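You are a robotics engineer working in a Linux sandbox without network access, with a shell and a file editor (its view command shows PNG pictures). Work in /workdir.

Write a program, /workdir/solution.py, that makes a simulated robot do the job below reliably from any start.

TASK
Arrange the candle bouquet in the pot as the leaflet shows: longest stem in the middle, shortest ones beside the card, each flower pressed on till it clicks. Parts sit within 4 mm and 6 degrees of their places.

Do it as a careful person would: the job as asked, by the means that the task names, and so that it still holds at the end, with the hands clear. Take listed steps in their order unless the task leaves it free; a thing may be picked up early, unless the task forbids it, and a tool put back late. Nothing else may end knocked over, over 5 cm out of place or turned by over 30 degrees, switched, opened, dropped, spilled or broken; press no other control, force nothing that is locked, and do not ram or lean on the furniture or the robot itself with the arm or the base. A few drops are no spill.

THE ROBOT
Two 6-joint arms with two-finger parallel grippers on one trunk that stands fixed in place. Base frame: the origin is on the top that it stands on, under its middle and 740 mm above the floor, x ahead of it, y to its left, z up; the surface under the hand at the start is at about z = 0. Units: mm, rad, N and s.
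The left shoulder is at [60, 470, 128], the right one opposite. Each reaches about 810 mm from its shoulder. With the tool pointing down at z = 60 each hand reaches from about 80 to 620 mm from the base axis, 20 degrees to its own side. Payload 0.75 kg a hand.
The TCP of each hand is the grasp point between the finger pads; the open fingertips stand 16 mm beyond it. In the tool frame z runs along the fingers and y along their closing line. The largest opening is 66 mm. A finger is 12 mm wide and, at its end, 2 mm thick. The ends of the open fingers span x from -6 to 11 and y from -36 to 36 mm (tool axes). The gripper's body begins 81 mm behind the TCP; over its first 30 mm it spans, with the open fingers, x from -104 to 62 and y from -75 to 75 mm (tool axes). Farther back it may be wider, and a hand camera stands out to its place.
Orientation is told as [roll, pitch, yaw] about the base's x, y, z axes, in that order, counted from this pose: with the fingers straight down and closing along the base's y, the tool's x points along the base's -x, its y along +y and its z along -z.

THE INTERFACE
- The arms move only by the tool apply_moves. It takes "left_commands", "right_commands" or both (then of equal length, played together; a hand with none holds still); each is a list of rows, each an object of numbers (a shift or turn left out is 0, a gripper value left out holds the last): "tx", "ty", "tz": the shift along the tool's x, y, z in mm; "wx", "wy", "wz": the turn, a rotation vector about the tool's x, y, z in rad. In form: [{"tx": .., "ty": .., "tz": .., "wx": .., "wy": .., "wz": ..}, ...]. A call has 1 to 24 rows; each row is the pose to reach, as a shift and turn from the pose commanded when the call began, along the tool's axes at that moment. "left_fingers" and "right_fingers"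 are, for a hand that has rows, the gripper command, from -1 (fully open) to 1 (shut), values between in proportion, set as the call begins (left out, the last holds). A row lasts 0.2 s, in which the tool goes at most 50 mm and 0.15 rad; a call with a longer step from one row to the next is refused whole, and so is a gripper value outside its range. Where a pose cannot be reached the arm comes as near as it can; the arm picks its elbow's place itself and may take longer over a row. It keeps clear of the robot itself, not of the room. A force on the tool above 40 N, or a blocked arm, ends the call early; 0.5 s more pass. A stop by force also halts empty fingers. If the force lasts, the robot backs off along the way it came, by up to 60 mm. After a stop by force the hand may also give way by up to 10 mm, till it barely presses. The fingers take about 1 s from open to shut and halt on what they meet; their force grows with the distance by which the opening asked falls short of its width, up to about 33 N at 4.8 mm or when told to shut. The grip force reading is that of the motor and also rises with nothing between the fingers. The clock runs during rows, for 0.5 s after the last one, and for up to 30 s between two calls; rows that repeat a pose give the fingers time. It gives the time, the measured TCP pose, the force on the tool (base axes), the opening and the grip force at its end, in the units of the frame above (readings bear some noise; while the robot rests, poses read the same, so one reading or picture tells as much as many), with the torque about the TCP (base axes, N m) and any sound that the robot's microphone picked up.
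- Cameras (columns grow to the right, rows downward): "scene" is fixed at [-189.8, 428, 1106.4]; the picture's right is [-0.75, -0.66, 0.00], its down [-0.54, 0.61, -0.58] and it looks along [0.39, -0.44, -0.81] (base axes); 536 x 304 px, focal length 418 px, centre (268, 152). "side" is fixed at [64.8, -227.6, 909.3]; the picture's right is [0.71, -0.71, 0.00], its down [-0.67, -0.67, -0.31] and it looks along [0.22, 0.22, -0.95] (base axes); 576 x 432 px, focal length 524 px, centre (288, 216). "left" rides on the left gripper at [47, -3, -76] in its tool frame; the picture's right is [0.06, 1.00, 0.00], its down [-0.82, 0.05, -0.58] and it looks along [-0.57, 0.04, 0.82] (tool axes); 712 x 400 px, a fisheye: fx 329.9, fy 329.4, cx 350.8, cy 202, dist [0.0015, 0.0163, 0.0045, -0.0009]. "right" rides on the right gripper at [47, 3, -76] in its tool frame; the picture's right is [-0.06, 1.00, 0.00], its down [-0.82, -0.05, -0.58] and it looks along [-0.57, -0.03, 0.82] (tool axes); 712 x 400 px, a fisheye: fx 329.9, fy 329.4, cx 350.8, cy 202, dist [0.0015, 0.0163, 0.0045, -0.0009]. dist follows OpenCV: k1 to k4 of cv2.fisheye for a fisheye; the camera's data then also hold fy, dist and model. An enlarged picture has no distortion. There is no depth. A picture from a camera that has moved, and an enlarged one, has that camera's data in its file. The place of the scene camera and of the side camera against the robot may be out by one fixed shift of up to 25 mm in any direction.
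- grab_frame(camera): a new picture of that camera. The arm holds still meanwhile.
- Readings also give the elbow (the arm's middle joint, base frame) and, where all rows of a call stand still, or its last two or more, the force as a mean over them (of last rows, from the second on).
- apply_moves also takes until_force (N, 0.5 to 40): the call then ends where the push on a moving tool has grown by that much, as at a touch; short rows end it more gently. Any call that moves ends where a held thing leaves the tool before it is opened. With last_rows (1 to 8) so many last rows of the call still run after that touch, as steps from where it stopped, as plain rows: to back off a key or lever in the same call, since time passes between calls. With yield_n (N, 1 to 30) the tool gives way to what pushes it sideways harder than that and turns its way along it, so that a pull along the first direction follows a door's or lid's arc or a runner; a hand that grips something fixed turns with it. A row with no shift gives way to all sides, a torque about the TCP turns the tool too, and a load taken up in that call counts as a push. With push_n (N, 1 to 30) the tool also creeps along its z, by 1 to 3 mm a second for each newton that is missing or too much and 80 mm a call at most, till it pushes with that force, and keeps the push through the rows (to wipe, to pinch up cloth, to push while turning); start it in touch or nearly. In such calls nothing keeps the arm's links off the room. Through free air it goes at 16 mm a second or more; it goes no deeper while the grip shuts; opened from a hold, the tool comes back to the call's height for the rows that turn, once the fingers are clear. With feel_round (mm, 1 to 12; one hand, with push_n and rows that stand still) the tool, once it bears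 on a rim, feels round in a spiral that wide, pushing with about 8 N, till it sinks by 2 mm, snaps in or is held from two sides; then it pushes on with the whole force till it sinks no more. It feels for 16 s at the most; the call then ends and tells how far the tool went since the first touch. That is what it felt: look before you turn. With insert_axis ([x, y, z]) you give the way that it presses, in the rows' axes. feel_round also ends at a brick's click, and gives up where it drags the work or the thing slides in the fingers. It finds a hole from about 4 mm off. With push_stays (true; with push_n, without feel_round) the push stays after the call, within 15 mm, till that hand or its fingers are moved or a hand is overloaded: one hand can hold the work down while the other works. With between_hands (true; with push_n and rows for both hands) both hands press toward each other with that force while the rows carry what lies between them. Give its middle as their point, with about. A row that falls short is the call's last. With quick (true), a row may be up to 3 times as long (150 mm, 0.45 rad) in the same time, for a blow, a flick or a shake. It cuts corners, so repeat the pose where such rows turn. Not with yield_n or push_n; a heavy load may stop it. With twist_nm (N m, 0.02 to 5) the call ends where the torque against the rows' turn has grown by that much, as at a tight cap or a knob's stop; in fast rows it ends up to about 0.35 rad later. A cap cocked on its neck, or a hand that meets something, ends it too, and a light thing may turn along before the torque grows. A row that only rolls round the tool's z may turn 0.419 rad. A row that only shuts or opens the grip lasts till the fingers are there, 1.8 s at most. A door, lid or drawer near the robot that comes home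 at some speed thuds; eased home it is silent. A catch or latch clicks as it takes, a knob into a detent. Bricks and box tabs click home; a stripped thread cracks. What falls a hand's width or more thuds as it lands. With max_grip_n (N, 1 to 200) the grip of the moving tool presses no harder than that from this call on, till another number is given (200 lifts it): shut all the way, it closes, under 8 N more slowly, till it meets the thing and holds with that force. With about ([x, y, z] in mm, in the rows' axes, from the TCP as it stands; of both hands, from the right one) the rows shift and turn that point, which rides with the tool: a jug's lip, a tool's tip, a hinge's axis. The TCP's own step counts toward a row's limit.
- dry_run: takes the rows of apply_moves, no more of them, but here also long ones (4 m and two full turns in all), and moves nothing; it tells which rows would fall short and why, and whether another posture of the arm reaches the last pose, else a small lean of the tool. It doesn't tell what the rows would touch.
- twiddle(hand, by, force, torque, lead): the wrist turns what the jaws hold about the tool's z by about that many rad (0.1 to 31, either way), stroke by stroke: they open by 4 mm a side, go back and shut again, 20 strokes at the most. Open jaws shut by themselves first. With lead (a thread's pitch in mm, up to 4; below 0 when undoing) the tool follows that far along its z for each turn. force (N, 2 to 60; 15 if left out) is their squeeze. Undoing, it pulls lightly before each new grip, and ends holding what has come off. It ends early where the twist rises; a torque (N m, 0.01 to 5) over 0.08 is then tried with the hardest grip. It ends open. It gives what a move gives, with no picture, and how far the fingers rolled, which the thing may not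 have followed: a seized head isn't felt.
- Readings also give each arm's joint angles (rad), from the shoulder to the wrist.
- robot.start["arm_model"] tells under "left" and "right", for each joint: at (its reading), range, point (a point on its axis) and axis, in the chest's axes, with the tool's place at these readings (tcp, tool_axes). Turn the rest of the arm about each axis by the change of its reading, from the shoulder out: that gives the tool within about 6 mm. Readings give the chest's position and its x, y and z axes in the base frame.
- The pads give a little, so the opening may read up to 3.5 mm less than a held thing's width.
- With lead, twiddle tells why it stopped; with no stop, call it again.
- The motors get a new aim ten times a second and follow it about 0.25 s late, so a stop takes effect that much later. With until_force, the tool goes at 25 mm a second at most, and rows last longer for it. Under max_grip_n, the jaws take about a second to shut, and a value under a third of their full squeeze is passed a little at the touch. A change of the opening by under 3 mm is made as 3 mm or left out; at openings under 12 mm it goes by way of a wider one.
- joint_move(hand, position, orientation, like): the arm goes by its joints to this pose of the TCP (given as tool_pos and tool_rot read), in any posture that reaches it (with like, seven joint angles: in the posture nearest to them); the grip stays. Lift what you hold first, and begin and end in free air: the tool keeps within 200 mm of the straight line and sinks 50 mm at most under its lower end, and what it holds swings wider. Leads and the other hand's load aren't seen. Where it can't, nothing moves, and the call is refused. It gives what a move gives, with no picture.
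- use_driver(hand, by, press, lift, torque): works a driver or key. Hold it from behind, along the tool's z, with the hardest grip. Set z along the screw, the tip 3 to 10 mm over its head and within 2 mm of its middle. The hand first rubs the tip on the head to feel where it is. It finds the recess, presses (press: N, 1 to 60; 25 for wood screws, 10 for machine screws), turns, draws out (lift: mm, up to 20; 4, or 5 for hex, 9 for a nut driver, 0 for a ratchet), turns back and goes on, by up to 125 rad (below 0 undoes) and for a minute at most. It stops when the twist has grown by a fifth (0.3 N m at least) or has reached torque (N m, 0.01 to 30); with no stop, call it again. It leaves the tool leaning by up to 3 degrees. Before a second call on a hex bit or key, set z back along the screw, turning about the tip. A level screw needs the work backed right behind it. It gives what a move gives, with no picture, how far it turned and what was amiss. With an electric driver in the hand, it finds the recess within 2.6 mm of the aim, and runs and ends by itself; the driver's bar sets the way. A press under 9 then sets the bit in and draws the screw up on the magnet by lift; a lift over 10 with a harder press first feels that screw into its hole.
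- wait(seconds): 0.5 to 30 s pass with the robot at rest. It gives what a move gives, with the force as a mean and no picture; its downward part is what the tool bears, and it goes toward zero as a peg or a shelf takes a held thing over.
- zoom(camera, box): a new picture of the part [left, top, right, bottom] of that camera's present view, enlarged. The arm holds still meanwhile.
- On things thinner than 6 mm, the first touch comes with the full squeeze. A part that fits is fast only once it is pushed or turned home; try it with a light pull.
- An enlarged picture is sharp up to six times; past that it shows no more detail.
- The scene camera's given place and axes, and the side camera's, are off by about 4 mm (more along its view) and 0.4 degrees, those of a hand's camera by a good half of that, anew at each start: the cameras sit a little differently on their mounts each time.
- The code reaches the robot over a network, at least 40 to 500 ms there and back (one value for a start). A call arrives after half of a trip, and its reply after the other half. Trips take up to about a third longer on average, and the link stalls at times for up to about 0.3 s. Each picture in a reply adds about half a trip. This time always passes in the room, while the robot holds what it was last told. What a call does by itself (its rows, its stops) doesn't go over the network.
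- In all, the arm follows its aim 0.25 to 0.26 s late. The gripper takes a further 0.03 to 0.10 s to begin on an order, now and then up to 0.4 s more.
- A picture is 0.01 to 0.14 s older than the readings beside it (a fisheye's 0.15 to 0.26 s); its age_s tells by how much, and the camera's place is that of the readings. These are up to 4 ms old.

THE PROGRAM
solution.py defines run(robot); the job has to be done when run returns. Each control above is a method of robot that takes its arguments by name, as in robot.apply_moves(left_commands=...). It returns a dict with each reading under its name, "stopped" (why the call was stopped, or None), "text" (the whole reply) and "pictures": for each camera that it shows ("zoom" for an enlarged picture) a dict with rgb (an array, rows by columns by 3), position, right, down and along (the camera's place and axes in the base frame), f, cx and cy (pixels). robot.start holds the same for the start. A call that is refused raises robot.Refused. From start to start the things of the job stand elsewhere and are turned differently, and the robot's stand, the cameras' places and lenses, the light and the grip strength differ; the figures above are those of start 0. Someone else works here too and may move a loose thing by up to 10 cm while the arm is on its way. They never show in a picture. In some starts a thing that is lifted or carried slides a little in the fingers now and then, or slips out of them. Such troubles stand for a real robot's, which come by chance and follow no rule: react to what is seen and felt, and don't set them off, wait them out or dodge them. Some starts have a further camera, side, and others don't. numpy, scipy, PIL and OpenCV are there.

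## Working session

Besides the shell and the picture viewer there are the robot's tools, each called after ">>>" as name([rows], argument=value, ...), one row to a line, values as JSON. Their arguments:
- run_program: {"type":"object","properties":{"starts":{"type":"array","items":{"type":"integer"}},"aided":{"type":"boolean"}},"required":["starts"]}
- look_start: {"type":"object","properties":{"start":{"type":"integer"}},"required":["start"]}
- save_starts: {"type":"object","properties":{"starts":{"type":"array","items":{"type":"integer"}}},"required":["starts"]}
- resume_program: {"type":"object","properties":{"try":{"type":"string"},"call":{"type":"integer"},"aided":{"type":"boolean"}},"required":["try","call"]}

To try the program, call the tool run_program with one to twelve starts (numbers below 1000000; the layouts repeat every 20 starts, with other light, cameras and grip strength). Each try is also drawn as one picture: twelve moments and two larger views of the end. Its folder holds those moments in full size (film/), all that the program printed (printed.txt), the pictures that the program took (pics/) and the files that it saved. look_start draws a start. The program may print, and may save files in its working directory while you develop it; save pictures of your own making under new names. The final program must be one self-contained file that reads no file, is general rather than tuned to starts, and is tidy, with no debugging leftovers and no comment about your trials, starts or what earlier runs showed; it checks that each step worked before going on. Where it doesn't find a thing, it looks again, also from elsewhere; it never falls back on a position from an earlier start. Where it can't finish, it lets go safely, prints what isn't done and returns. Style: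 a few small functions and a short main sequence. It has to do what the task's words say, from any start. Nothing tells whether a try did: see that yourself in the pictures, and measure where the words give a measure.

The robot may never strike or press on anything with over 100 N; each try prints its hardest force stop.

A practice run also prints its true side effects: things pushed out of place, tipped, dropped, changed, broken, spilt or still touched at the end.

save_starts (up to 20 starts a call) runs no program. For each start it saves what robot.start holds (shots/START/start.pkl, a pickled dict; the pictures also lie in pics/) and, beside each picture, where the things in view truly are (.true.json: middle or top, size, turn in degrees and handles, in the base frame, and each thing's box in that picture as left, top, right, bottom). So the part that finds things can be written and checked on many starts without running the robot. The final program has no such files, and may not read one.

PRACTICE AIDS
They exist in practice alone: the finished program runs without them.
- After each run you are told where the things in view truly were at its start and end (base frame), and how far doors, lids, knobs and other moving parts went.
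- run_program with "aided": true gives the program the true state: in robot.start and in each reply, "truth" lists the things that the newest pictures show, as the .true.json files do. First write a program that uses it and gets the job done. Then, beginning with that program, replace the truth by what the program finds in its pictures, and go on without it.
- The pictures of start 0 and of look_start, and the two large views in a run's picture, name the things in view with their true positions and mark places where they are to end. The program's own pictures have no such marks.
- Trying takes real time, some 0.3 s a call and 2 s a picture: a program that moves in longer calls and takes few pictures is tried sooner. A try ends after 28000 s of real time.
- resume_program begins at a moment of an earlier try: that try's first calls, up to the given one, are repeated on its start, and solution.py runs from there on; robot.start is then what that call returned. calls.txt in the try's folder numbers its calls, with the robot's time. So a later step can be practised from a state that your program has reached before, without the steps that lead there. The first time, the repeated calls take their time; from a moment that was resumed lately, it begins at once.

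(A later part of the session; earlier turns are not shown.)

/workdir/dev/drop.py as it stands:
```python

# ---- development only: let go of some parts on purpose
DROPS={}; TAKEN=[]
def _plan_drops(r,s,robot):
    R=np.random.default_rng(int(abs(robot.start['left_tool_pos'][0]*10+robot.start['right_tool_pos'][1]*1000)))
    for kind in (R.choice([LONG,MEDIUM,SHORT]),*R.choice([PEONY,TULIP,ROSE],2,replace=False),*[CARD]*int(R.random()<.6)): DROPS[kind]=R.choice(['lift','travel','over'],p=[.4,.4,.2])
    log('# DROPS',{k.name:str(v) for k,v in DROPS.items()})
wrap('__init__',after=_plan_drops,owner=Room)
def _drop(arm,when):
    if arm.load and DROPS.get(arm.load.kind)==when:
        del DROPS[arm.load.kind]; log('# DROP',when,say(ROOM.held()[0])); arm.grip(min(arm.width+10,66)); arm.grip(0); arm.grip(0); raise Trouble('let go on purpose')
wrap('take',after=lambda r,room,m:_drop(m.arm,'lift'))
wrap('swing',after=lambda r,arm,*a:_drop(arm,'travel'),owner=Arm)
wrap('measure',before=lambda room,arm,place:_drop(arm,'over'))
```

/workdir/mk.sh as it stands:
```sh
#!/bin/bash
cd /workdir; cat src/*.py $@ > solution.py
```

View /workdir/runs/026_start75/film.png

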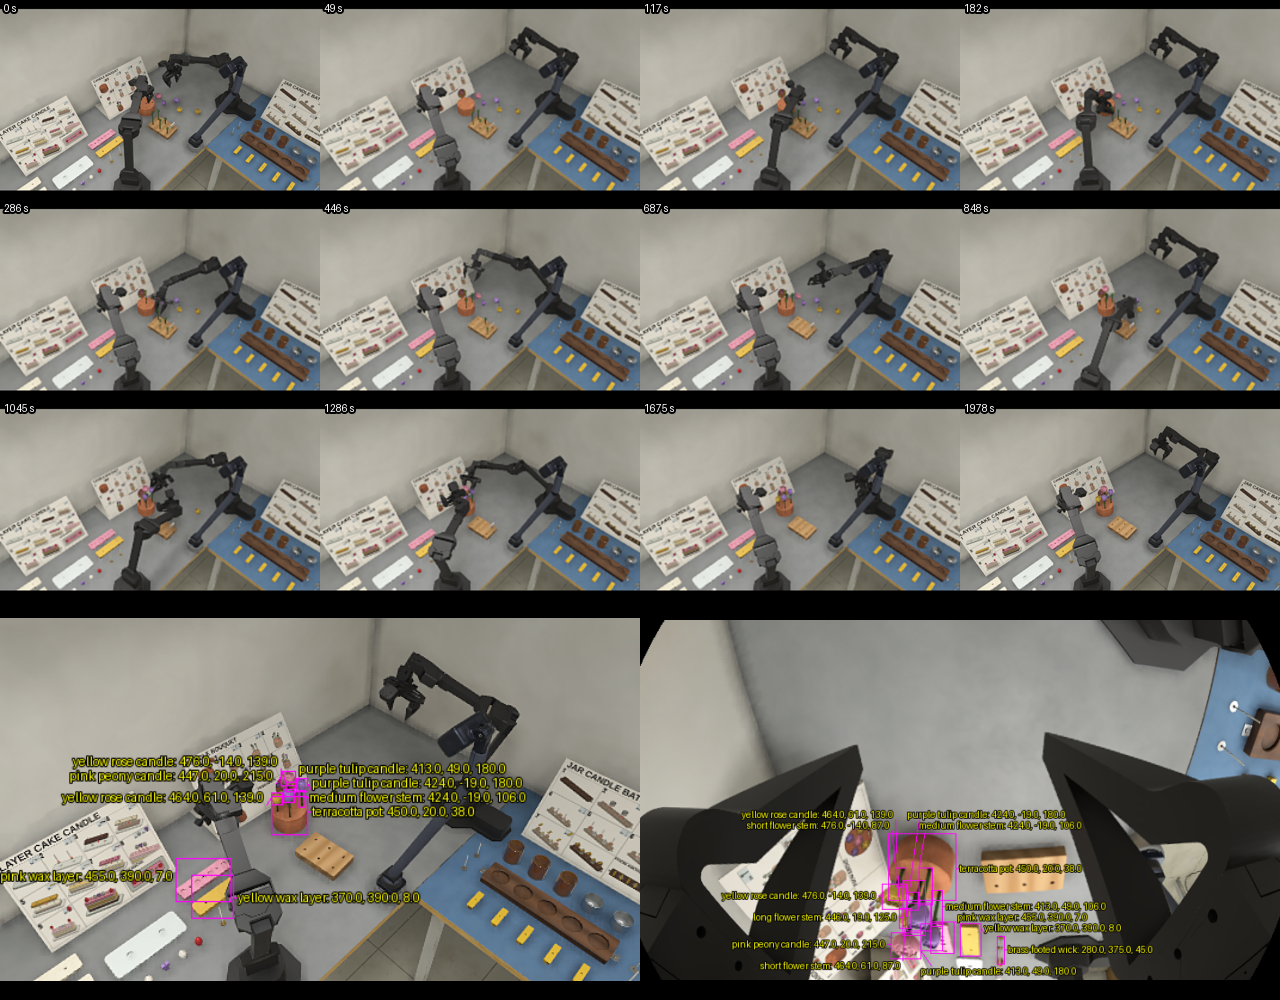

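```bash
cd /workdir && cat > dev/judge.py <<'EOF'
"""stdin lines: start | pot x y yaw | L x y z | M.. M.. S.. S.. | card x y z yaw | peony | tulips | roses  (just the numbers, in the printed order)"""
import sys,re,numpy as np
G={'L':[(0,4,125)],'M':[(34,32,106),(-34,32,106)],'S':[(38,-20,87),(-38,-20,87)],'C':[(0,-46,77)],'P':[(0,4,215)],'T':[(34,32,180),(-34,32,180)],'R':[(38,-20,139),(-38,-20,139)]}
for line in sys.stdin:
    v=[float(x) for x in re.findall(r'-?\d+\.?\d*',line)]
    if not v: continue
    s,px,py,yaw=v[:4]; v=v[4:]; a=np.radians(yaw); R=np.array([[np.cos(a),np.sin(a)],[-np.sin(a),np.cos(a)]]); out=[]
    for k in 'LMMSSCPTTRR':
        p=v[:3]; v=v[3:]; l=np.r_[R@(np.array(p[:2])-[px,py]),p[2]]
        out.append((k,min(np.linalg.norm(l-g) for g in G[k])))
        if k=='C': cy=(v.pop(0)-yaw+90)%180-90
    print(int(s),'worst %.1f'%max(d for _,d in out),' '.join('%s%.1f'%o for o in out),'card turn %.0f'%cy, 'LEFTOVER' if v else '')
EOF
python3 dev/judge.py <<'EOF'
60 368 -30 -87 371 -29 125 398 6 106 401 -62 106 346 8 87 349 -69 87 322 -32 77 -87 371 -29 215 398 6 180 401 -62 180 346 8 139 349 -69 139
63 355 -20 -87 359 -20 125 389 -53 106 385 15 106 338 -60 87 333 17 87 309 -23 77 93 359 -19 215 385 15 180 389 -53 180 333 17 139 338 -60 139
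65 385 36 -87 388 36 125 419 3 106 416 71 106 366 -4 87 363 73 87 339 34 77 -87 388 35 215 419 3 180 416 71 180 366 -4 139 363 73 139
70 320 38 -88 324 38 125 352 5 106 351 73 106 298 76 87 301 -1 87 274 36 77 -88 324 38 215 351 73 180 352 5 180 298 76 139 301 -1 139
71 315 62 71 312 64 125 274 40 106 295 104 106 347 92 87 322 20 87 359 48 77 71 311 63 215 274 40 180 295 104 180 349 92 139 322 20 139
75 450 20 99 446 19 125 424 -19 106 413 49 106 476 -14 87 464 61 87 496 27 77 -82 447 20 215 413 49 180 424 -19 180 464 61 139 476 -14 139
EOF
./mk.sh dev/rec.py dev/drop.py
```

```text
60 worst 1.3 L1.3 M0.4 M0.8 S1.1 S1.0 C0.4 P1.3 T0.4 T0.8 R1.1 R1.0 card turn 0 
63 worst 1.4 L0.2 M0.8 M0.7 S1.4 S0.1 C0.6 P0.8 T0.7 T0.8 R0.1 R1.4 card turn 0 
65 worst 1.6 L1.0 M0.8 M1.0 S1.4 S0.1 C0.4 P1.6 T0.8 T1.0 R1.4 R0.1 card turn 0 
70 worst 1.2 L0.1 M1.2 M0.2 S1.0 S0.5 C0.4 P0.1 T0.2 T1.2 R1.0 R0.5 card turn 0 
71 worst 2.8 L1.0 M0.4 M1.0 S0.9 S0.6 C1.1 P0.4 T0.4 T1.0 R2.8 R0.6 card turn 0 
75 worst 1.1 L0.4 M0.5 M0.4 S0.5 S0.4 C0.6 P1.1 T0.4 T0.5 R0.4 R0.5 card turn -1 
```

>>> run_program(starts=[81,89,92,94,96,97], aided=true)

```text
start 81: the program ran to its end; ended at 2441 s after 1749 calls; force stops 0; side effects: none; picture: runs/027_start81/film.png
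truly, at the start (base frame, mm): terracotta pot middle [315.0, -18.0, 38.0], turned -176.0 degrees; long flower stem middle [313.0, 191.0, 86.0], turned -107.0 degrees; medium flower stem middle [296.0, 135.0, 67.0], turned -107.0 degrees; medium flower stem middle [255.0, 206.0, 67.0], turned -107.0 degrees; short flower stem middle [239.0, 153.0, 48.0], turned -107.0 degrees; short flower stem middle [198.0, 224.0, 48.0], turned -107.0 degrees; greeting pick middle [181.0, 171.0, 38.0], turned -107.0 degrees; pink peony candle middle [464.0, -58.0, 20.0], turned 18.0 degrees; purple tulip candle middle [402.0, -134.0, 17.0], turned 75.0 degrees; purple tulip candle middle [336.0, -151.0, 17.0], turned -34.0 degrees; yellow rose candle middle [152.0, -79.0, 19.0], turned 161.0 degrees; yellow rose candle middle [287.0, -253.0, 19.0], turned 110.0 degrees; yellow wax layer middle [370.0, 390.0, 8.0], turned -90.0 degrees; brass-footed wick middle [280.0, 375.0, 45.0], turned -90.0 degrees; pink wax layer middle [455.0, 390.0, 7.0], turned -90.0 degrees; stem block middle [247.0, 179.0, 14.0], turned -107.0 degrees
truly, at the end (base frame, mm): terracotta pot middle [282.0, -20.0, 38.0], turned -171.0 degrees; long flower stem middle [282.0, -22.0, 125.0], turned -72.0 degrees; medium flower stem middle [320.0, -47.0, 106.0], turned -170.0 degrees; medium flower stem middle [253.0, -57.0, 106.0], turned -137.0 degrees; short flower stem middle [317.0, 5.0, 87.0], turned -50.0 degrees; short flower stem middle [241.0, -6.0, 87.0], turned -62.0 degrees; greeting pick middle [297.0, -2.0, 77.0], turned -147.0 degrees; pink peony candle middle [283.0, -19.0, 215.0], turned 67.0 degrees; purple tulip candle middle [253.0, -57.0, 180.0], turned -152.0 degrees; purple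 tulip candle middle [320.0, -47.0, 180.0], turned -29.0 degrees; yellow rose candle middle [317.0, 5.0, 139.0], turned -7.0 degrees; yellow rose candle middle [241.0, -6.0, 139.0], turned 118.0 degrees; brass-footed wick middle [280.0, 375.0, 45.0], turned -90.0 degrees; brass-footed wick middle [280.0, 445.0, 45.0], turned -90.0 degrees; yellow wax layer middle [370.0, 390.0, 8.0], turned -90.0 degrees; pink wax layer middle [455.0, 390.0, 7.0], turned -90.0 degrees
Trouble: let go on purpose.
Trouble: let go on purpose.
Trouble: the peony is not where it was.
Trouble: the peony does not click.
Trouble: let go on purpose.
Trouble: let go on purpose.
Trouble: the greeting pick cannot be brought to its place.
Trouble: the greeting pick is not where it was.
Trouble: the greeting pick cannot be brought to its place.
Trouble: the greeting pick cannot be brought to its place.
Trouble: the greeting pick cannot be brought to its place.
Trouble: the greeting pick cannot be brought to its place.
Not done: greeting pick.

start 89: the program ran to its end; ended at 2179 s after 1522 calls; force stops 0; side effects: none; picture: runs/027_start89/film.png
truly, at the start (base frame, mm): terracotta pot middle [335.0, 64.0, 38.0], turned -130.0 degrees; long flower stem middle [412.0, 297.0, 86.0], turned -77.0 degrees; medium flower stem middle [425.0, 239.0, 67.0], turned -77.0 degrees; medium flower stem middle [354.0, 281.0, 67.0], turned -77.0 degrees; short flower stem middle [366.0, 226.0, 48.0], turned -77.0 degrees; short flower stem middle [296.0, 268.0, 48.0], turned -77.0 degrees; greeting pick middle [308.0, 213.0, 38.0], turned -77.0 degrees; pink peony candle middle [417.0, -71.0, 20.0], turned -109.0 degrees; purple tulip candle middle [331.0, -77.0, 17.0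], turned 100.0 degrees; purple tulip candle middle [259.0, -179.0, 17.0], turned 17.0 degrees; yellow rose candle middle [173.0, 69.0, 19.0], turned -81.0 degrees; yellow rose candle middle [61.0, -76.0, 19.0], turned -136.0 degrees; stem block middle [360.0, 254.0, 14.0], turned -77.0 degrees; leaflet middle [587.0, 100.0, 133.0], turned -90.0 degrees; brass-footed wick middle [230.0, 425.0, 45.0], turned -90.0 degrees; yellow wax layer middle [320.0, 440.0, 8.0], turned -90.0 degrees
truly, at the end (base frame, mm): terracotta pot middle [335.0, 64.0, 38.0], turned -130.0 degrees; long flower stem middle [338.0, 62.0, 125.0], turned -94.0 degrees; medium flower stem middle [381.0, 70.0, 106.0], turned 176.0 degrees; medium flower stem middle [337.0, 18.0, 106.0], turned 83.0 degrees; short flower stem middle [344.0, 106.0, 87.0], turned -53.0 degrees; short flower stem middle [295.0, 48.0, 87.0], turned -87.0 degrees; greeting pick middle [300.0, 94.0, 77.0], turned -130.0 degrees; pink peony candle middle [338.0, 62.0, 215.0], turned -123.0 degrees; purple tulip candle middle [381.0, 70.0, 180.0], turned 94.0 degrees; purple tulip candle middle [337.0, 18.0, 180.0], turned -90.0 degrees; yellow rose candle middle [344.0, 106.0, 139.0], turned 136.0 degrees; yellow rose candle middle [295.0, 48.0, 139.0], turned 71.0 degrees; brass-footed wick middle [230.0, 425.0, 45.0], turned -90.0 degrees; yellow wax layer middle [320.0, 440.0, 8.0], turned -90.0 degrees; stem block middle [360.0, 253.0, 14.0], turned -77.0 degrees; pink wax layer middle [405.0, 440.0, 7.0], turned -90.0 degrees
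Trouble: let go on purpose.
Trouble: let go on purpose.
Trouble: let go on purpose.
Trouble: let go on purpose.
The bouquet is finished.

start 92: the program ran to its end; ended at 2132 s after 1552 calls; force stops 0; side effects: none; picture: runs/027_start92/film.png
truly, at the start (base frame, mm): terracotta pot middle [338.0, 74.0, 38.0], turned -95.0 degrees; long flower stem middle [398.0, 300.0, 86.0], turned -91.0 degrees; medium flower stem middle [398.0, 241.0, 67.0], turned -91.0 degrees; medium flower stem middle [338.0, 298.0, 67.0], turned -91.0 degrees; short flower stem middle [338.0, 242.0, 48.0], turned -91.0 degrees; short flower stem middle [278.0, 299.0, 48.0], turned -91.0 degrees; greeting pick middle [278.0, 243.0, 38.0], turned -91.0 degrees; pink peony candle middle [311.0, -98.0, 20.0], turned -171.0 degrees; purple tulip candle middle [155.0, 41.0, 17.0], turned -57.0 degrees; purple tulip candle middle [291.0, -207.0, 17.0], turned 164.0 degrees; yellow rose candle middle [225.0, 77.0, 19.0], turned -123.0 degrees; yellow rose candle middle [146.0, -119.0, 19.0], turned -84.0 degrees; stem block middle [338.0, 270.0, 14.0], turned -91.0 degrees; leaflet middle [558.0, 69.0, 133.0], turned -91.0 degrees; yellow wax layer middle [320.0, 440.0, 8.0], turned -90.0 degrees; brass-footed wick middle [230.0, 425.0, 45.0], turned -90.0 degrees
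truly, at the end (base frame, mm): terracotta pot middle [338.0, 74.0, 38.0], turned -95.0 degrees; long flower stem middle [341.0, 74.0, 125.0], turned -138.0 degrees; medium flower stem middle [366.0, 39.0, 106.0], turned 60.0 degrees; medium flower stem middle [372.0, 105.0, 106.0], turned -66.0 degrees; short flower stem middle [321.0, 114.0, 87.0], turned 47.0 degrees; short flower stem middle [314.0, 38.0, 87.0], turned -66.0 degrees; greeting pick middle [283.0, 174.0, 2.0], turned 140.0 degrees; pink peony candle middle [341.0, 74.0, 215.0], turned -107.0 degrees; purple tulip candle middle [372.0, 105.0, 180.0], turned 20.0 degrees; purple tulip candle middle [364.0, 40.0, 180.0], turned -63.0 degrees; yellow rose candle middle [315.0, 38.0, 139.0], turned -111.0 degrees; yellow rose candle middle [321.0, 114.0, 139.0], turned -1.0 degrees; brass-footed wick middle [230.0, 425.0, 45.0], turned -90.0 degrees; yellow wax layer middle [320.0, 440.0, 8.0], turned -90.0 degrees; stem block middle [338.0, 268.0, 14.0], turned -89.0 degrees; pink wax layer middle [405.0, 440.0, 7.0], turned -90.0 degrees
Trouble: let go on purpose.
Trouble: let go on purpose.
Trouble: let go on purpose.
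Trouble: let go on purpose.
Trouble: the greeting pick cannot be brought to its place.
Trouble: the greeting pick cannot be brought to its place.
Trouble: the greeting pick cannot be brought to its place.
Trouble: the greeting pick cannot be brought to its place.
Trouble: the greeting pick cannot be brought to its place.
Trouble: the greeting pick cannot be brought to its place.
Not done: greeting pick.

start 94: the program ran to its end; ended at 2298 s after 1625 calls; force stops 0; side effects: none; picture: runs/027_start94/film.png
truly, at the start (base frame, mm): terracotta pot middle [328.0, -31.0, 38.0], turned -74.0 degrees; long flower stem middle [344.0, 159.0, 86.0], turned -99.0 degrees; medium flower stem middle [334.0, 101.0, 67.0], turned -99.0 degrees; medium flower stem middle [284.0, 166.0, 67.0], turned -99.0 degrees; short flower stem middle [275.0, 111.0, 48.0], turned -99.0 degrees; short flower stem middle [225.0, 176.0, 48.0], turned -99.0 degrees; greeting pick middle [216.0, 121.0, 38.0], turned -99.0 degrees; pink peony candle middle [409.0, -165.0, 20.0], turned -166.0 degrees; purple tulip candle middle [210.0, -76.0, 17.0], turned -13.0 degrees; purple tulip candle middle [282.0, -156.0, 17.0], turned -154.0 degrees; yellow rose candle middle [140.0, -129.0, 19.0], turned 138.0 degrees; yellow rose candle middle [282.0, -286.0, 19.0], turned -3.0 degrees; stem block middle [280.0, 139.0, 14.0], turned -99.0 degrees; brass-footed wick middle [230.0, 325.0, 45.0], turned -90.0 degrees; yellow wax layer middle [320.0, 340.0, 8.0], turned -90.0 degrees; pink wax layer middle [405.0, 340.0, 7.0], turned -90.0 degrees
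truly, at the end (base frame, mm): terracotta pot middle [328.0, -32.0, 38.0], turned -75.0 degrees; long flower stem middle [332.0, -28.0, 125.0], turned -87.0 degrees; medium flower stem middle [351.0, 9.0, 106.0], turned 117.0 degrees; medium flower stem middle [368.0, -57.0, 106.0], turned -50.0 degrees; short flower stem middle [318.0, -74.0, 87.0], turned 22.0 degrees; short flower stem middle [299.0, 0.0, 87.0], turned 48.0 degrees; greeting pick middle [224.0, 28.0, 2.0], turned 157.0 degrees; pink peony candle middle [331.0, -25.0, 215.0], turned 106.0 degrees; purple tulip candle middle [351.0, 9.0, 180.0], turned 7.0 degrees; purple tulip candle middle [368.0, -57.0, 180.0], turned -119.0 degrees; yellow rose candle middle [299.0, 0.0, 139.0], turned -137.0 degrees; yellow rose candle middle [318.0, -74.0, 139.0], turned -125.0 degrees; yellow wax layer middle [320.0, 340.0, 8.0], turned -90.0 degrees; brass-footed wick middle [230.0, 395.0, 45.0], turned -90.0 degrees; brass-footed wick middle [230.0, 325.0, 45.0], turned -90.0 degrees; pink wax layer middle [405.0, 340.0, 7.0], turned -90.0 degrees
Trouble: let go on purpose.
Trouble: let go on purpose.
Trouble: the tulip is not where it was.
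Trouble: let go on purpose.
Trouble: let go on purpose.
Trouble: the greeting pick cannot be brought to its place.
Trouble: stopped (right hand): the held thing left the tool; the commanded pose is now the measured one.
Trouble: the greeting pick cannot be brought to its place.
Trouble: the greeting pick cannot be brought to its place.
Trouble: the greeting pick cannot be brought to its place.
Trouble: the greeting pick cannot be brought to its place.
Not done: greeting pick.

start 96: the program ran to its end; ended at 2424 s after 1585 calls; force stops 0; side effects: none; picture: runs/027_start96/film.png
truly, at the start (base frame, mm): terracotta pot middle [379.0, -23.0, 38.0], turned -78.0 degrees; long flower stem middle [303.0, 184.0, 86.0], turned -76.0 degrees; medium flower stem middle [317.0, 127.0, 67.0], turned -76.0 degrees; medium flower stem middle [246.0, 167.0, 67.0], turned -76.0 degrees; short flower stem middle [259.0, 113.0, 48.0], turned -76.0 degrees; short flower stem middle [187.0, 153.0, 48.0], turned -76.0 degrees; greeting pick middle [201.0, 98.0, 38.0], turned -76.0 degrees; pink peony candle middle [425.0, -172.0, 20.0], turned -37.0 degrees; purple tulip candle middle [215.0, -35.0, 23.0], turned -109.0 degrees; purple tulip candle middle [306.0, -146.0, 17.0], turned 130.0 degrees; yellow rose candle middle [214.0, -96.0, 19.0], turned -96.0 degrees; yellow rose candle middle [108.0, -156.0, 19.0], turned -176.0 degrees; stem block middle [252.0, 140.0, 14.0], turned -76.0 degrees; brass-footed wick middle [230.0, 325.0, 45.0], turned -90.0 degrees; yellow wax layer middle [320.0, 340.0, 8.0], turned -90.0 degrees; pink wax layer middle [405.0, 340.0, 7.0], turned -90.0 degrees
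truly, at the end (base frame, mm): terracotta pot middle [379.0, -23.0, 38.0], turned -78.0 degrees; long flower stem middle [384.0, -22.0, 125.0], turned -31.0 degrees; medium flower stem middle [418.0, -49.0, 106.0], turned -44.0 degrees; medium flower stem middle [404.0, 17.0, 106.0], turned 2.0 degrees; short flower stem middle [352.0, 11.0, 87.0], turned 66.0 degrees; short flower stem middle [367.0, -64.0, 87.0], turned -67.0 degrees; greeting pick middle [283.0, -1.0, 2.0], turned -17.0 degrees; pink peony candle middle [385.0, -22.0, 215.0], turned -33.0 degrees; purple tulip candle middle [404.0, 17.0, 180.0], turned -83.0 degrees; purple tulip candle middle [418.0, -49.0, 180.0], turned -50.0 degrees; yellow rose candle middle [367.0, -64.0, 139.0], turned -39.0 degrees; yellow rose candle middle [352.0, 11.0, 139.0], turned -106.0 degrees; yellow wax layer middle [320.0, 340.0, 8.0], turned -90.0 degrees; brass-footed wick middle [230.0, 395.0, 45.0], turned -90.0 degrees; brass-footed wick middle [230.0, 325.0, 45.0], turned -90.0 degrees; pink wax layer middle [405.0, 340.0, 7.0], turned -90.0 degrees
Trouble: let go on purpose.
Trouble: let go on purpose.
Trouble: let go on purpose.
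Trouble: let go on purpose.
Trouble: the greeting pick cannot be brought to its place.
Trouble: the greeting pick cannot be brought to its place.
Trouble: the greeting pick cannot be brought to its place.
Trouble: the greeting pick cannot be brought to its place.
Trouble: the greeting pick cannot be brought to its place.
Trouble: the greeting pick cannot be brought to its place.
Not done: greeting pick.

start 97: the program ran to its end; ended at 2408 s after 1815 calls; force stops 0; side effects: ck wick1 tipped; ck wick1 was pushed out of place; picture: runs/027_start97/film.png
truly, at the start (base frame, mm): terracotta pot middle [337.0, 21.0, 38.0], turned -71.0 degrees; long flower stem middle [424.0, 224.0, 86.0], turned -84.0 degrees; medium flower stem middle [431.0, 166.0, 67.0], turned -84.0 degrees; medium flower stem middle [365.0, 215.0, 67.0], turned -84.0 degrees; short flower stem middle [371.0, 159.0, 48.0], turned -84.0 degrees; short flower stem middle [306.0, 208.0, 48.0], turned -84.0 degrees; greeting pick middle [312.0, 153.0, 38.0], turned -84.0 degrees; pink peony candle middle [487.0, -42.0, 20.0], turned -152.0 degrees; purple tulip candle middle [219.0, -27.0, 23.0], turned -63.0 degrees; purple tulip candle middle [395.0, -209.0, 17.0], turned 70.0 degrees; yellow rose candle middle [300.0, -97.0, 19.0], turned -91.0 degrees; yellow rose candle middle [270.0, -266.0, 19.0], turned -139.0 degrees; stem block middle [368.0, 187.0, 14.0], turned -84.0 degrees; brass-footed wick middle [280.0, 375.0, 45.0], turned -90.0 degrees; yellow wax layer middle [370.0, 390.0, 8.0], turned -90.0 degrees; pink wax layer middle [455.0, 390.0, 7.0], turned -90.0 degrees
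truly, at the end (base frame, mm): terracotta pot middle [337.0, 21.0, 38.0], turned -71.0 degrees; long flower stem middle [340.0, 20.0, 125.0], turned -102.0 degrees; medium flower stem middle [379.0, -2.0, 106.0], turned -103.0 degrees; medium flower stem middle [358.0, 63.0, 106.0], turned -52.0 degrees; short flower stem middle [306.0, 50.0, 87.0], turned 81.0 degrees; short flower stem middle [331.0, -22.0, 87.0], turned -59.0 degrees; greeting pick middle [268.0, 358.0, 2.0], turned -128.0 degrees; pink peony candle middle [338.0, 17.0, 215.0], turned -51.0 degrees; purple tulip candle middle [359.0, 64.0, 180.0], turned -156.0 degrees; purple tulip candle middle [378.0, -5.0, 180.0], turned -49.0 degrees; yellow rose candle middle [331.0, -22.0, 139.0], turned 23.0 degrees; yellow rose candle middle [306.0, 50.0, 139.0], turned -122.0 degrees; brass-footed wick middle [280.0, 445.0, 45.0], turned -90.0 degrees; yellow wax layer middle [370.0, 390.0, 8.0], turned -90.0 degrees; brass-footed wick middle [258.0, 327.0, 5.0], turned -5.0 degrees; pink wax layer middle [455.0, 390.0, 7.0], turned -90.0 degrees
Trouble: let go on purpose.
Trouble: the tulip is not where it was.
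Trouble: let go on purpose.
Trouble: the tulip is not where it was.
Trouble: the rose is not where it was.
Trouble: let go on purpose.
Trouble: let go on purpose.
Trouble: the greeting pick cannot be brought to its place.
Trouble: the greeting pick cannot be brought to its place.
Trouble: out of reach.
Trouble: the greeting pick cannot be brought to its place.
Trouble: the greeting pick cannot be brought to its place.
Trouble: the greeting pick is not where it was.
Trouble: the greeting pick cannot be brought to its place.
Not done: greeting pick.
```

```bash
cd /workdir; for s in 81 89 92 94 96 97; do echo "== $s"; ./lg 027_start$s | grep -vE "snap" | awk '/DROP .*greet/{p=1} p' | cut -c1-150; done
```

```text
== 81
1438 # DROP over greet[272.7 28.1 135.0 y-171 t0.4](273 28 136 y-172 t1)
1441 TROUBLE let go on purpose ['work', 'deliver', 'line_up', '<lambda>', '_drop']
1495 PLAN greet[297.0 -1.2 76.0 y-57 t89.7](297 -2 77 y-147 t90) right merit -33.8 tilt 40 z 57 w 42 10 RELAY [ 342.5 -222.4 4. ]
1495 TROUBLE the greeting pick cannot be brought to its place ['attempt', 'arrange', 'work']
1546 TROUBLE the greeting pick is not where it was ['attempt', 'arrange', 'work', 'inspect', 'refit']
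1596 PLAN greet[285.0 -9.8 119.3 y37 t162.9](297 -2 77 y-147 t90) right merit -27.5 tilt 60 z 54 w 42 10 RELAY [ 255.3 -238.6 4. ]
1596 TROUBLE the greeting pick cannot be brought to its place ['attempt', 'arrange', 'work']
1648 PLAN greet[296.5 -1.2 75.9 y-57 t89.9](297 -2 77 y-147 t90) right merit -34.4 tilt 40 z 57 w 42 10 RELAY [ 234.9 -284.5 4. ]
1648 TROUBLE the greeting pick cannot be brought to its place ['attempt', 'arrange', 'work']
1698 PLAN greet[283.7 -31.5 86.7 y33 t91.5](297 -2 77 y-147 t90) left merit -41.8 tilt 40 z 57 w 42 10 
1698 TROUBLE the greeting pick cannot be brought to its place ['attempt', 'arrange', 'work']
1748 PLAN greet[318.0 -56.4 21.8 y-47 t49.1](297 -2 77 y-147 t90) right merit -41.7 tilt 20 z 63 w 42 10 RELAY [ 191.4 -249.5 4. ]
1748 TROUBLE the greeting pick cannot be brought to its place ['attempt', 'arrange', 'work']
1749 END 10
== 89
1377 # DROP lift greet[310.3 210.6 85.3 y103 t0.3](308 213 85 y-77 t0)
1380 TROUBLE let go on purpose ['attempt', 'arrange', 'work', '<lambda>', '_drop']
1431 PLAN greet[309.5 210.0 36.1 y102 t0.6](308 213 38 y-78 t0) left merit 3.2 tilt 75 z 59 w 42 10 
1496 CHECK 10 0.5 [ 0.4 0.3 -0.2] true 0.5 t0
1505 CHECK 5 1.2 [ 0.3 0.2 -1.1] true 0.8 t0
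1512 CHECK 6 1.2 [ 0.1 -0.4 -1.1] true 1.0 t0
1520 CHECK 7 1.3 [-0.2 0.5 -1.2] true 0.8 t0
1522 END 11
== 92
1242 # DROP travel greet[241.0 115.1 241.4 y-93 t1.4](239 118 240 y-92 t2)
1243 # apply_moves None thud
1245 TROUBLE let go on purpose ['hover', 'approach', 'travel', '<lambda>', '_drop']
1296 PLAN greet[284.8 171.3 3.3 y49 t92.1](283 174 2 y140 t90) left merit -36.1 tilt 25 z 59 w 42 10 
1296 TROUBLE the greeting pick cannot be brought to its place ['attempt', 'arrange', 'work']
1347 PLAN greet[284.7 171.1 2.9 y49 t91.4](283 174 2 y140 t90) left merit -33.8 tilt 25 z 59 w 42 10 
1347 TROUBLE the greeting pick cannot be brought to its place ['attempt', 'arrange', 'work']
1399 PLAN greet[284.8 171.1 2.4 y50 t90.5](283 174 2 y140 t90) left merit -30.4 tilt 25 z 59 w 42 10 
1399 TROUBLE the greeting pick cannot be brought to its place ['attempt', 'arrange', 'work']
1450 PLAN greet[285.4 171.2 3.1 y49 t91.7](283 174 2 y140 t90) left merit -35.1 tilt 25 z 59 w 42 10 
1450 TROUBLE the greeting pick cannot be brought to its place ['attempt', 'arrange', 'work']
1500 PLAN greet[284.7 171.3 2.4 y50 t90.7](283 174 2 y140 t90) left merit -31.1 tilt 25 z 59 w 42 10 
1500 TROUBLE the greeting pick cannot be brought to its place ['attempt', 'arrange', 'work']
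1550 PLAN greet[284.5 171.4 3.0 y49 t91.6](283 174 2 y140 t90) left merit -34.4 tilt 25 z 59 w 42 10 
1550 TROUBLE the greeting pick cannot be brought to its place ['attempt', 'arrange', 'work']
1552 END 10
== 94
1286 # DROP lift greet[222.0 121.2 86.3 y81 t0.9](215 121 87 y-100 t1)
1289 TROUBLE let go on purpose ['attempt', 'arrange', 'work', '<lambda>', '_drop']
1341 PLAN greet[256.2 107.5 3.6 y-143 t91.0](239 64 2 y127 t90) right merit -26.4 tilt 90 z 48 w 42 10 RELAY [ 382.3 -269. 4. ]
1341 TROUBLE the greeting pick cannot be brought to its place ['attempt', 'arrange', 'work']
1392 PLAN greet[246.4 65.2 3.1 y-142 t88.5](239 64 2 y127 t90) right merit 1.8 tilt 75 z 52 w 42 10 
1417 # joint_move stopped (right hand): the held thing left the tool; the commanded pose is now the measured one thud
1417 TROUBLE stopped (right hand): the held thing left the tool; the commanded pose is now the measured one ['hover', 'approach', 
1472 PLAN greet[231.2 29.0 3.4 y-112 t89.2](224 28 2 y157 t90) right merit -27.7 tilt 30 z 59 w 42 10 
1472 TROUBLE the greeting pick cannot be brought to its place ['attempt', 'arrange', 'work']
1523 PLAN greet[230.0 28.6 4.4 y-110 t91.6](224 28 2 y157 t90) right merit -27.4 tilt 40 z 62 w 42 10 
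1523 TROUBLE the greeting pick cannot be brought to its place ['attempt', 'arrange', 'work']
1574 PLAN greet[230.9 29.0 3.5 y-112 t89.1](224 28 2 y157 t90) right merit -27.4 tilt 30 z 59 w 42 10 
1574 TROUBLE the greeting pick cannot be brought to its place ['attempt', 'arrange', 'work']
1624 PLAN greet[230.8 29.9 3.6 y-113 t87.9](224 28 2 y157 t90) left merit -25.5 tilt 60 z 60 w 42 10 
1624 TROUBLE the greeting pick cannot be brought to its place ['attempt', 'arrange', 'work']
1625 END 10
== 96
1274 # DROP travel greet[320.4 94.9 384.3 y-87 t25.1](319 95 385 y92 t26)
1275 # apply_moves None thud
1277 TROUBLE let go on purpose ['hover', 'approach', 'travel', '<lambda>', '_drop']
1328 PLAN greet[285.9 -1.5 3.8 y73 t87.6](283 -1 2 y-17 t90) left merit -27.0 tilt 30 z 59 w 42 10 
1328 TROUBLE the greeting pick cannot be brought to its place ['attempt', 'arrange', 'work']
1379 PLAN greet[285.7 -1.3 3.8 y74 t87.5](283 -1 2 y-17 t90) left merit -26.5 tilt 30 z 59 w 42 10 
1379 TROUBLE the greeting pick cannot be brought to its place ['attempt', 'arrange', 'work']
1430 PLAN greet[287.7 -0.4 3.1 y73 t89.7](283 -1 2 y-17 t90) left merit -36.6 tilt 30 z 59 w 42 10 
1430 TROUBLE the greeting pick cannot be brought to its place ['attempt', 'arrange', 'work']
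1481 PLAN greet[286.0 -1.5 3.7 y73 t88.1](283 -1 2 y-17 t90) left merit -29.2 tilt 30 z 59 w 42 10 
1481 TROUBLE the greeting pick cannot be brought to its place ['attempt', 'arrange', 'work']
1531 PLAN greet[285.6 -1.3 3.8 y73 t87.7](283 -1 2 y-17 t90) left merit -27.0 tilt 30 z 59 w 42 10 
1531 TROUBLE the greeting pick cannot be brought to its place ['attempt', 'arrange', 'work']
1584 PLAN greet[286.0 -1.2 3.8 y73 t88.8](283 -1 2 y-17 t90) left merit -31.7 tilt 30 z 59 w 42 10 
1584 TROUBLE the greeting pick cannot be brought to its place ['attempt', 'arrange', 'work']
1585 END 10
== 97
1419 # DROP travel greet[352.5 224.5 292.5 y-71 t14.1](355 219 292 y-69 t14)
1420 # apply_moves None thud
1422 TROUBLE let go on purpose ['hover', 'approach', 'travel', '<lambda>', '_drop']
1463 MISSING ['greeting pick']
1512 PLAN greet[400.6 228.8 94.5 y47 t138.3](268 358 2 y-128 t90) left merit -36.6 tilt 90 z 56 w 42 10 RELAY [119.7 93.4 4. ]
1512 TROUBLE the greeting pick cannot be brought to its place ['attempt', 'arrange', 'work']
1567 PLAN greet[431.6 222.3 108.6 y23 t167.3](268 358 2 y-128 t90) left merit -40.0 tilt 75 z 51 w 42 10 RELAY [184.2 73.7 4. ]
1567 TROUBLE the greeting pick cannot be brought to its place ['attempt', 'arrange', 'work']
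1569 TROUBLE out of reach ['attempt', 'back_out', 'let_go', 'slide', 'reach']
1621 PLAN greet[342.0 -1.6 231.5 y-151 t172.9](268 358 2 y-128 t90) right merit -25.0 tilt 20 z 59 w 4 10 RELAY [ 287.2 -170.6 4. 
1621 TROUBLE the greeting pick cannot be brought to its place ['attempt', 'arrange', 'work']
1672 PLAN greet[347.2 43.7 155.9 y-57 t167.1](268 358 2 y-128 t90) right merit -23.5 tilt 60 z 54 w 42 10 
1672 TROUBLE the greeting pick cannot be brought to its place ['attempt', 'arrange', 'work']
1711 MISSING ['greeting pick']
1761 TROUBLE the greeting pick is not where it was ['attempt', 'arrange', 'work', 'inspect', 'refit']
1814 PLAN greet[348.1 8.2 187.7 y-158 t160.3](268 358 2 y-128 t90) left merit -26.5 tilt 20 z 60 w 42 10 
1814 TROUBLE the greeting pick cannot be brought to its place ['attempt', 'arrange', 'work']
1815 END 10
```

```bash
cd /workdir && cat dev/regress.py; sed -n 1,30p dev/cardtest.py; ls runs/027_start92/views | tail -8; ls runs/027_start94/views | awk '$1>"1380" && $1<"1420"' | grep pkl | tr '\n' ' '; ./lg 027_start94 1380 1420
```

```text
exec(open('/workdir/dev/sim.py').read())
import re
def centre(t): return (t.pose@rise(t.kind.length/2))[:3,3]
PAT=r'^ *(\d+).*best (measure|in_hand|refit) (\[[\d, ]+\]) (\w+) ?\[([-\d. ]+) y(-?\d+) t([\d.]+)\](\([^)]*\))? m([\d.]+)'
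for run in sys.argv[1:]:
    L=open(f'/workdir/runs/{run}/log.txt').read().split('\n'); M=[(i,m) for i,l in enumerate(L) for m in [re.search(PAT,l)] if m]; n=0; out=[]
    for k,(i,m) in enumerate(M):
        ns=eval(m[3]); c=np.array(m[5].split(),float); kind=[v for v in KINDS.values() if v.name[:5].strip()==m[4] and v is not POT][0]
        if m[2]!='refit' and kind not in FLOWERS and float(m[9])<=.65 and M[k-1][1][3]!=m[3]:
            room,V=load_scene(run,ns); arm=[a for a in room.arms if a.load][0]; find_again(room,room.pot,V)
            for view in V: view.pose = arm.tool() @ inv(view.other_tool) @ view.pose
            f=in_hand(*room.held(),inv(arm.load.pose)[2,3],V); out.append('H%s:%.1f'%(m[4][0],norm(centre(f)-c)))
        if m[2]=='refit' and 'PLAN' in L[i+1] and (kind not in FLOWERS or len(ns)==3):
            room,V=load_scene(run,ns); part=min([p for p in room.loose if p.kind is kind],key=lambda p:norm(centre(p)-c))
            y,t=np.radians([float(m[6]),float(m[7])]); a=np.array([np.cos(y)*np.sin(t),np.sin(y)*np.sin(t),np.cos(t)])
            if kind in FLOWERS:
                found=refit(attitudes(kind,part.middle,(0,90),8),V[:2]); look=lambda *a:V[2]; f=bearing(room,None,found,V[:2])
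            else: f=refit(slips(part),V)
            out.append('I%s:%.1f/%.0f'%(m[4][0],norm(centre(f)-c),np.degrees(np.arccos(min(1,f.pose[:3,2]@a)))))
    print(run,*out,flush=True)
exec(open('/workdir/dev/sim.py').read())
import re
def cases():
    out=[]
    for run in sorted(glob.glob('/workdir/runs/017_*')+glob.glob('/workdir/runs/02[0-9]_*')):
        try: L=open(run+'/log.txt').read().split('\n')
        except: continue
        seen=set(); k=0
        for l in L:
            m=re.search(r'(fit|best) (\w+) \[([\d, ]+)\] greet\[',l)
            if m and m[2] in('refit','seize','measure','check') and m[3] not in seen:
                seen.add(m[3]); k+=m[2]=='check'
                if m[2]!='check' or k<4: out.append((run.split('/')[-1],m[2],eval('['+m[3]+']')))
    return out
def truth_card(run,V,room):
    T=V[-1].truth; c=[t for t in T if KINDS.get(t['name']) is CARD]
    if not c: return
    P=None
    for n in numbers(run,0,V[-1].n)[::-1][:30]:
        d=pickle.load(open(f'/workdir/runs/{run}/views/{n:04d}.pkl','rb')); p=[t for t in d['truth'] if KINDS.get(t['name']) is POT]
        if p: P=p[0]; break
    sh=room.pot.pose[:3,3]-[*P['centre'][:2],75]; t=c[0]; y=np.radians(t['yaw'])
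    if t['tilt']>45: return [Thing(CARD,shift(np.add(t['centre'],sh))@spin(y)@spin(s*np.pi/2,1,2)@rise(-32)) for s in (1,-1)]
    return [Thing(CARD,shift(np.add(t['centre'],sh))@spin(y)@rise(-32))]
base=likeness
def v1(tone,colour):
    strength, light = np.hypot(tone[..., 0], tone[..., 1]), tone[..., 2]
    if colour=='white':
        warm=ramp(tone[...,0],.08,.16)
        return np.maximum(ramp(strength,.48,.36)*(np.clip(1.2+2.5*light,.3,2.7)+warm),1.5*base(tone,'print'))
1542.jpg
1542.pkl
1544.jpg
1544.pkl
1548.jpg
1548.pkl
1550.jpg
1550.pkl
1384.pkl 1386.pkl 1390.pkl 1392.pkl 1399.pkl 1401.pkl 1404.pkl 1406.pkl 1416.pkl 1380 pot pot[335.1 -30.9 75.0 y-76 t0.0](328 -32 38 y-75 t0) [1345, 1348, 1351, 1354, 1357, 1360, 1364, 1367, 1370, 1373, 1376, 1379]
1380 find_placed [1373, 1376, 1379] peony[337.4 -24.3 214.2 y-76 t0.1](331 -25 215 y106 t2) m0.70 d [-1.1 0.6 0. -0. -0. 0. ]
1380 find_placed [1373, 1376, 1379] tulip[374.4 -55.9 179.2 y-76 t0.0](368 -57 180 y-119 t0) m0.38 d [ 0.5 0.1 -0.2 -0. 0. 0. ]
1380 find_placed [1373, 1376, 1379] tulip[357.8 10.7 179.9 y-76 t0.0](351 9 180 y7 t0) m0.58 d [-0.9 0.6 0.5 -0. -0. 0. ]
1380 find_placed [1373, 1376, 1379] rose[324.2 -72.7 139.0 y-76 t0.0](318 -74 139 y-125 t0) m0.66 d [-0.1 -0.6 -0.1 0. -0. 0. ]
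1380 find_placed [1373, 1376, 1379] rose[305.0 3.4 138.8 y-76 t0.1](299 3 139 y-141 t2) m0.69 d [-0.7 -1.3 0.8 0. -0. 0. ]
1380 parts block[284.5 141.1 14.0 y171 t0.0] greet[245.1 64.1 3.4 y-143 t88.7](239 64 2 y127 t90) MISSING []
1380 surveyed pot[335.1 -30.9 75.0 y-76 t0.0](328 -32 38 y-75 t0) far 509 left 262 10 cpu 148
1386 refit [1384] greet[244.9 67.6 -4.7 y-139 t78.9](239 64 2 y127 t90) m0.77 d [ 5.3 13.3 34.4 9.9 -3.5 -5.9]
1392 refit [1384, 1390] greet[246.4 65.2 1.4 y-142 t88.5](239 64 2 y127 t90) m0.69 d [ 0.4 2.1 34.3 0.3 -0.4 -5. ]
1392 PLAN greet[246.4 65.2 3.1 y-142 t88.5](239 64 2 y127 t90) right merit 1.8 tilt 75 z 52 w 42 10 
1401 seize [1401] greet[245.5 64.6 2.5 y-142 t88.5](239 64 2 y127 t90) m0.66 d [ 0.2 0.6 1. 0. -0.2 0. ]
1402 settle [ 0.6 -2.2 -2.2] [-2.8, -8.9, 0.3]
1406 seize [1406] greet[246.1 64.9 2.1 y-142 t88.4](239 64 2 y127 t90) m0.63 d [-0.2 0.5 -0.6 0. 0. 0. ]
1409 settle [-0.9 0.4 2.6] [-5.3, -12.5, 8.1]
1416 took gap 40.8 [0.7, 3.6, -3.9]
1417 # joint_move stopped (right hand): the held thing left the tool; the commanded pose is now the measured one thud
1417 TROUBLE stopped (right hand): the held thing left the tool; the commanded pose is now the measured one ['hover', 'approach', 'travel', 'swing', 'call']
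1417 let go right [6.7, 17.0, 1.5] 0.0
1420 SURVEY
```

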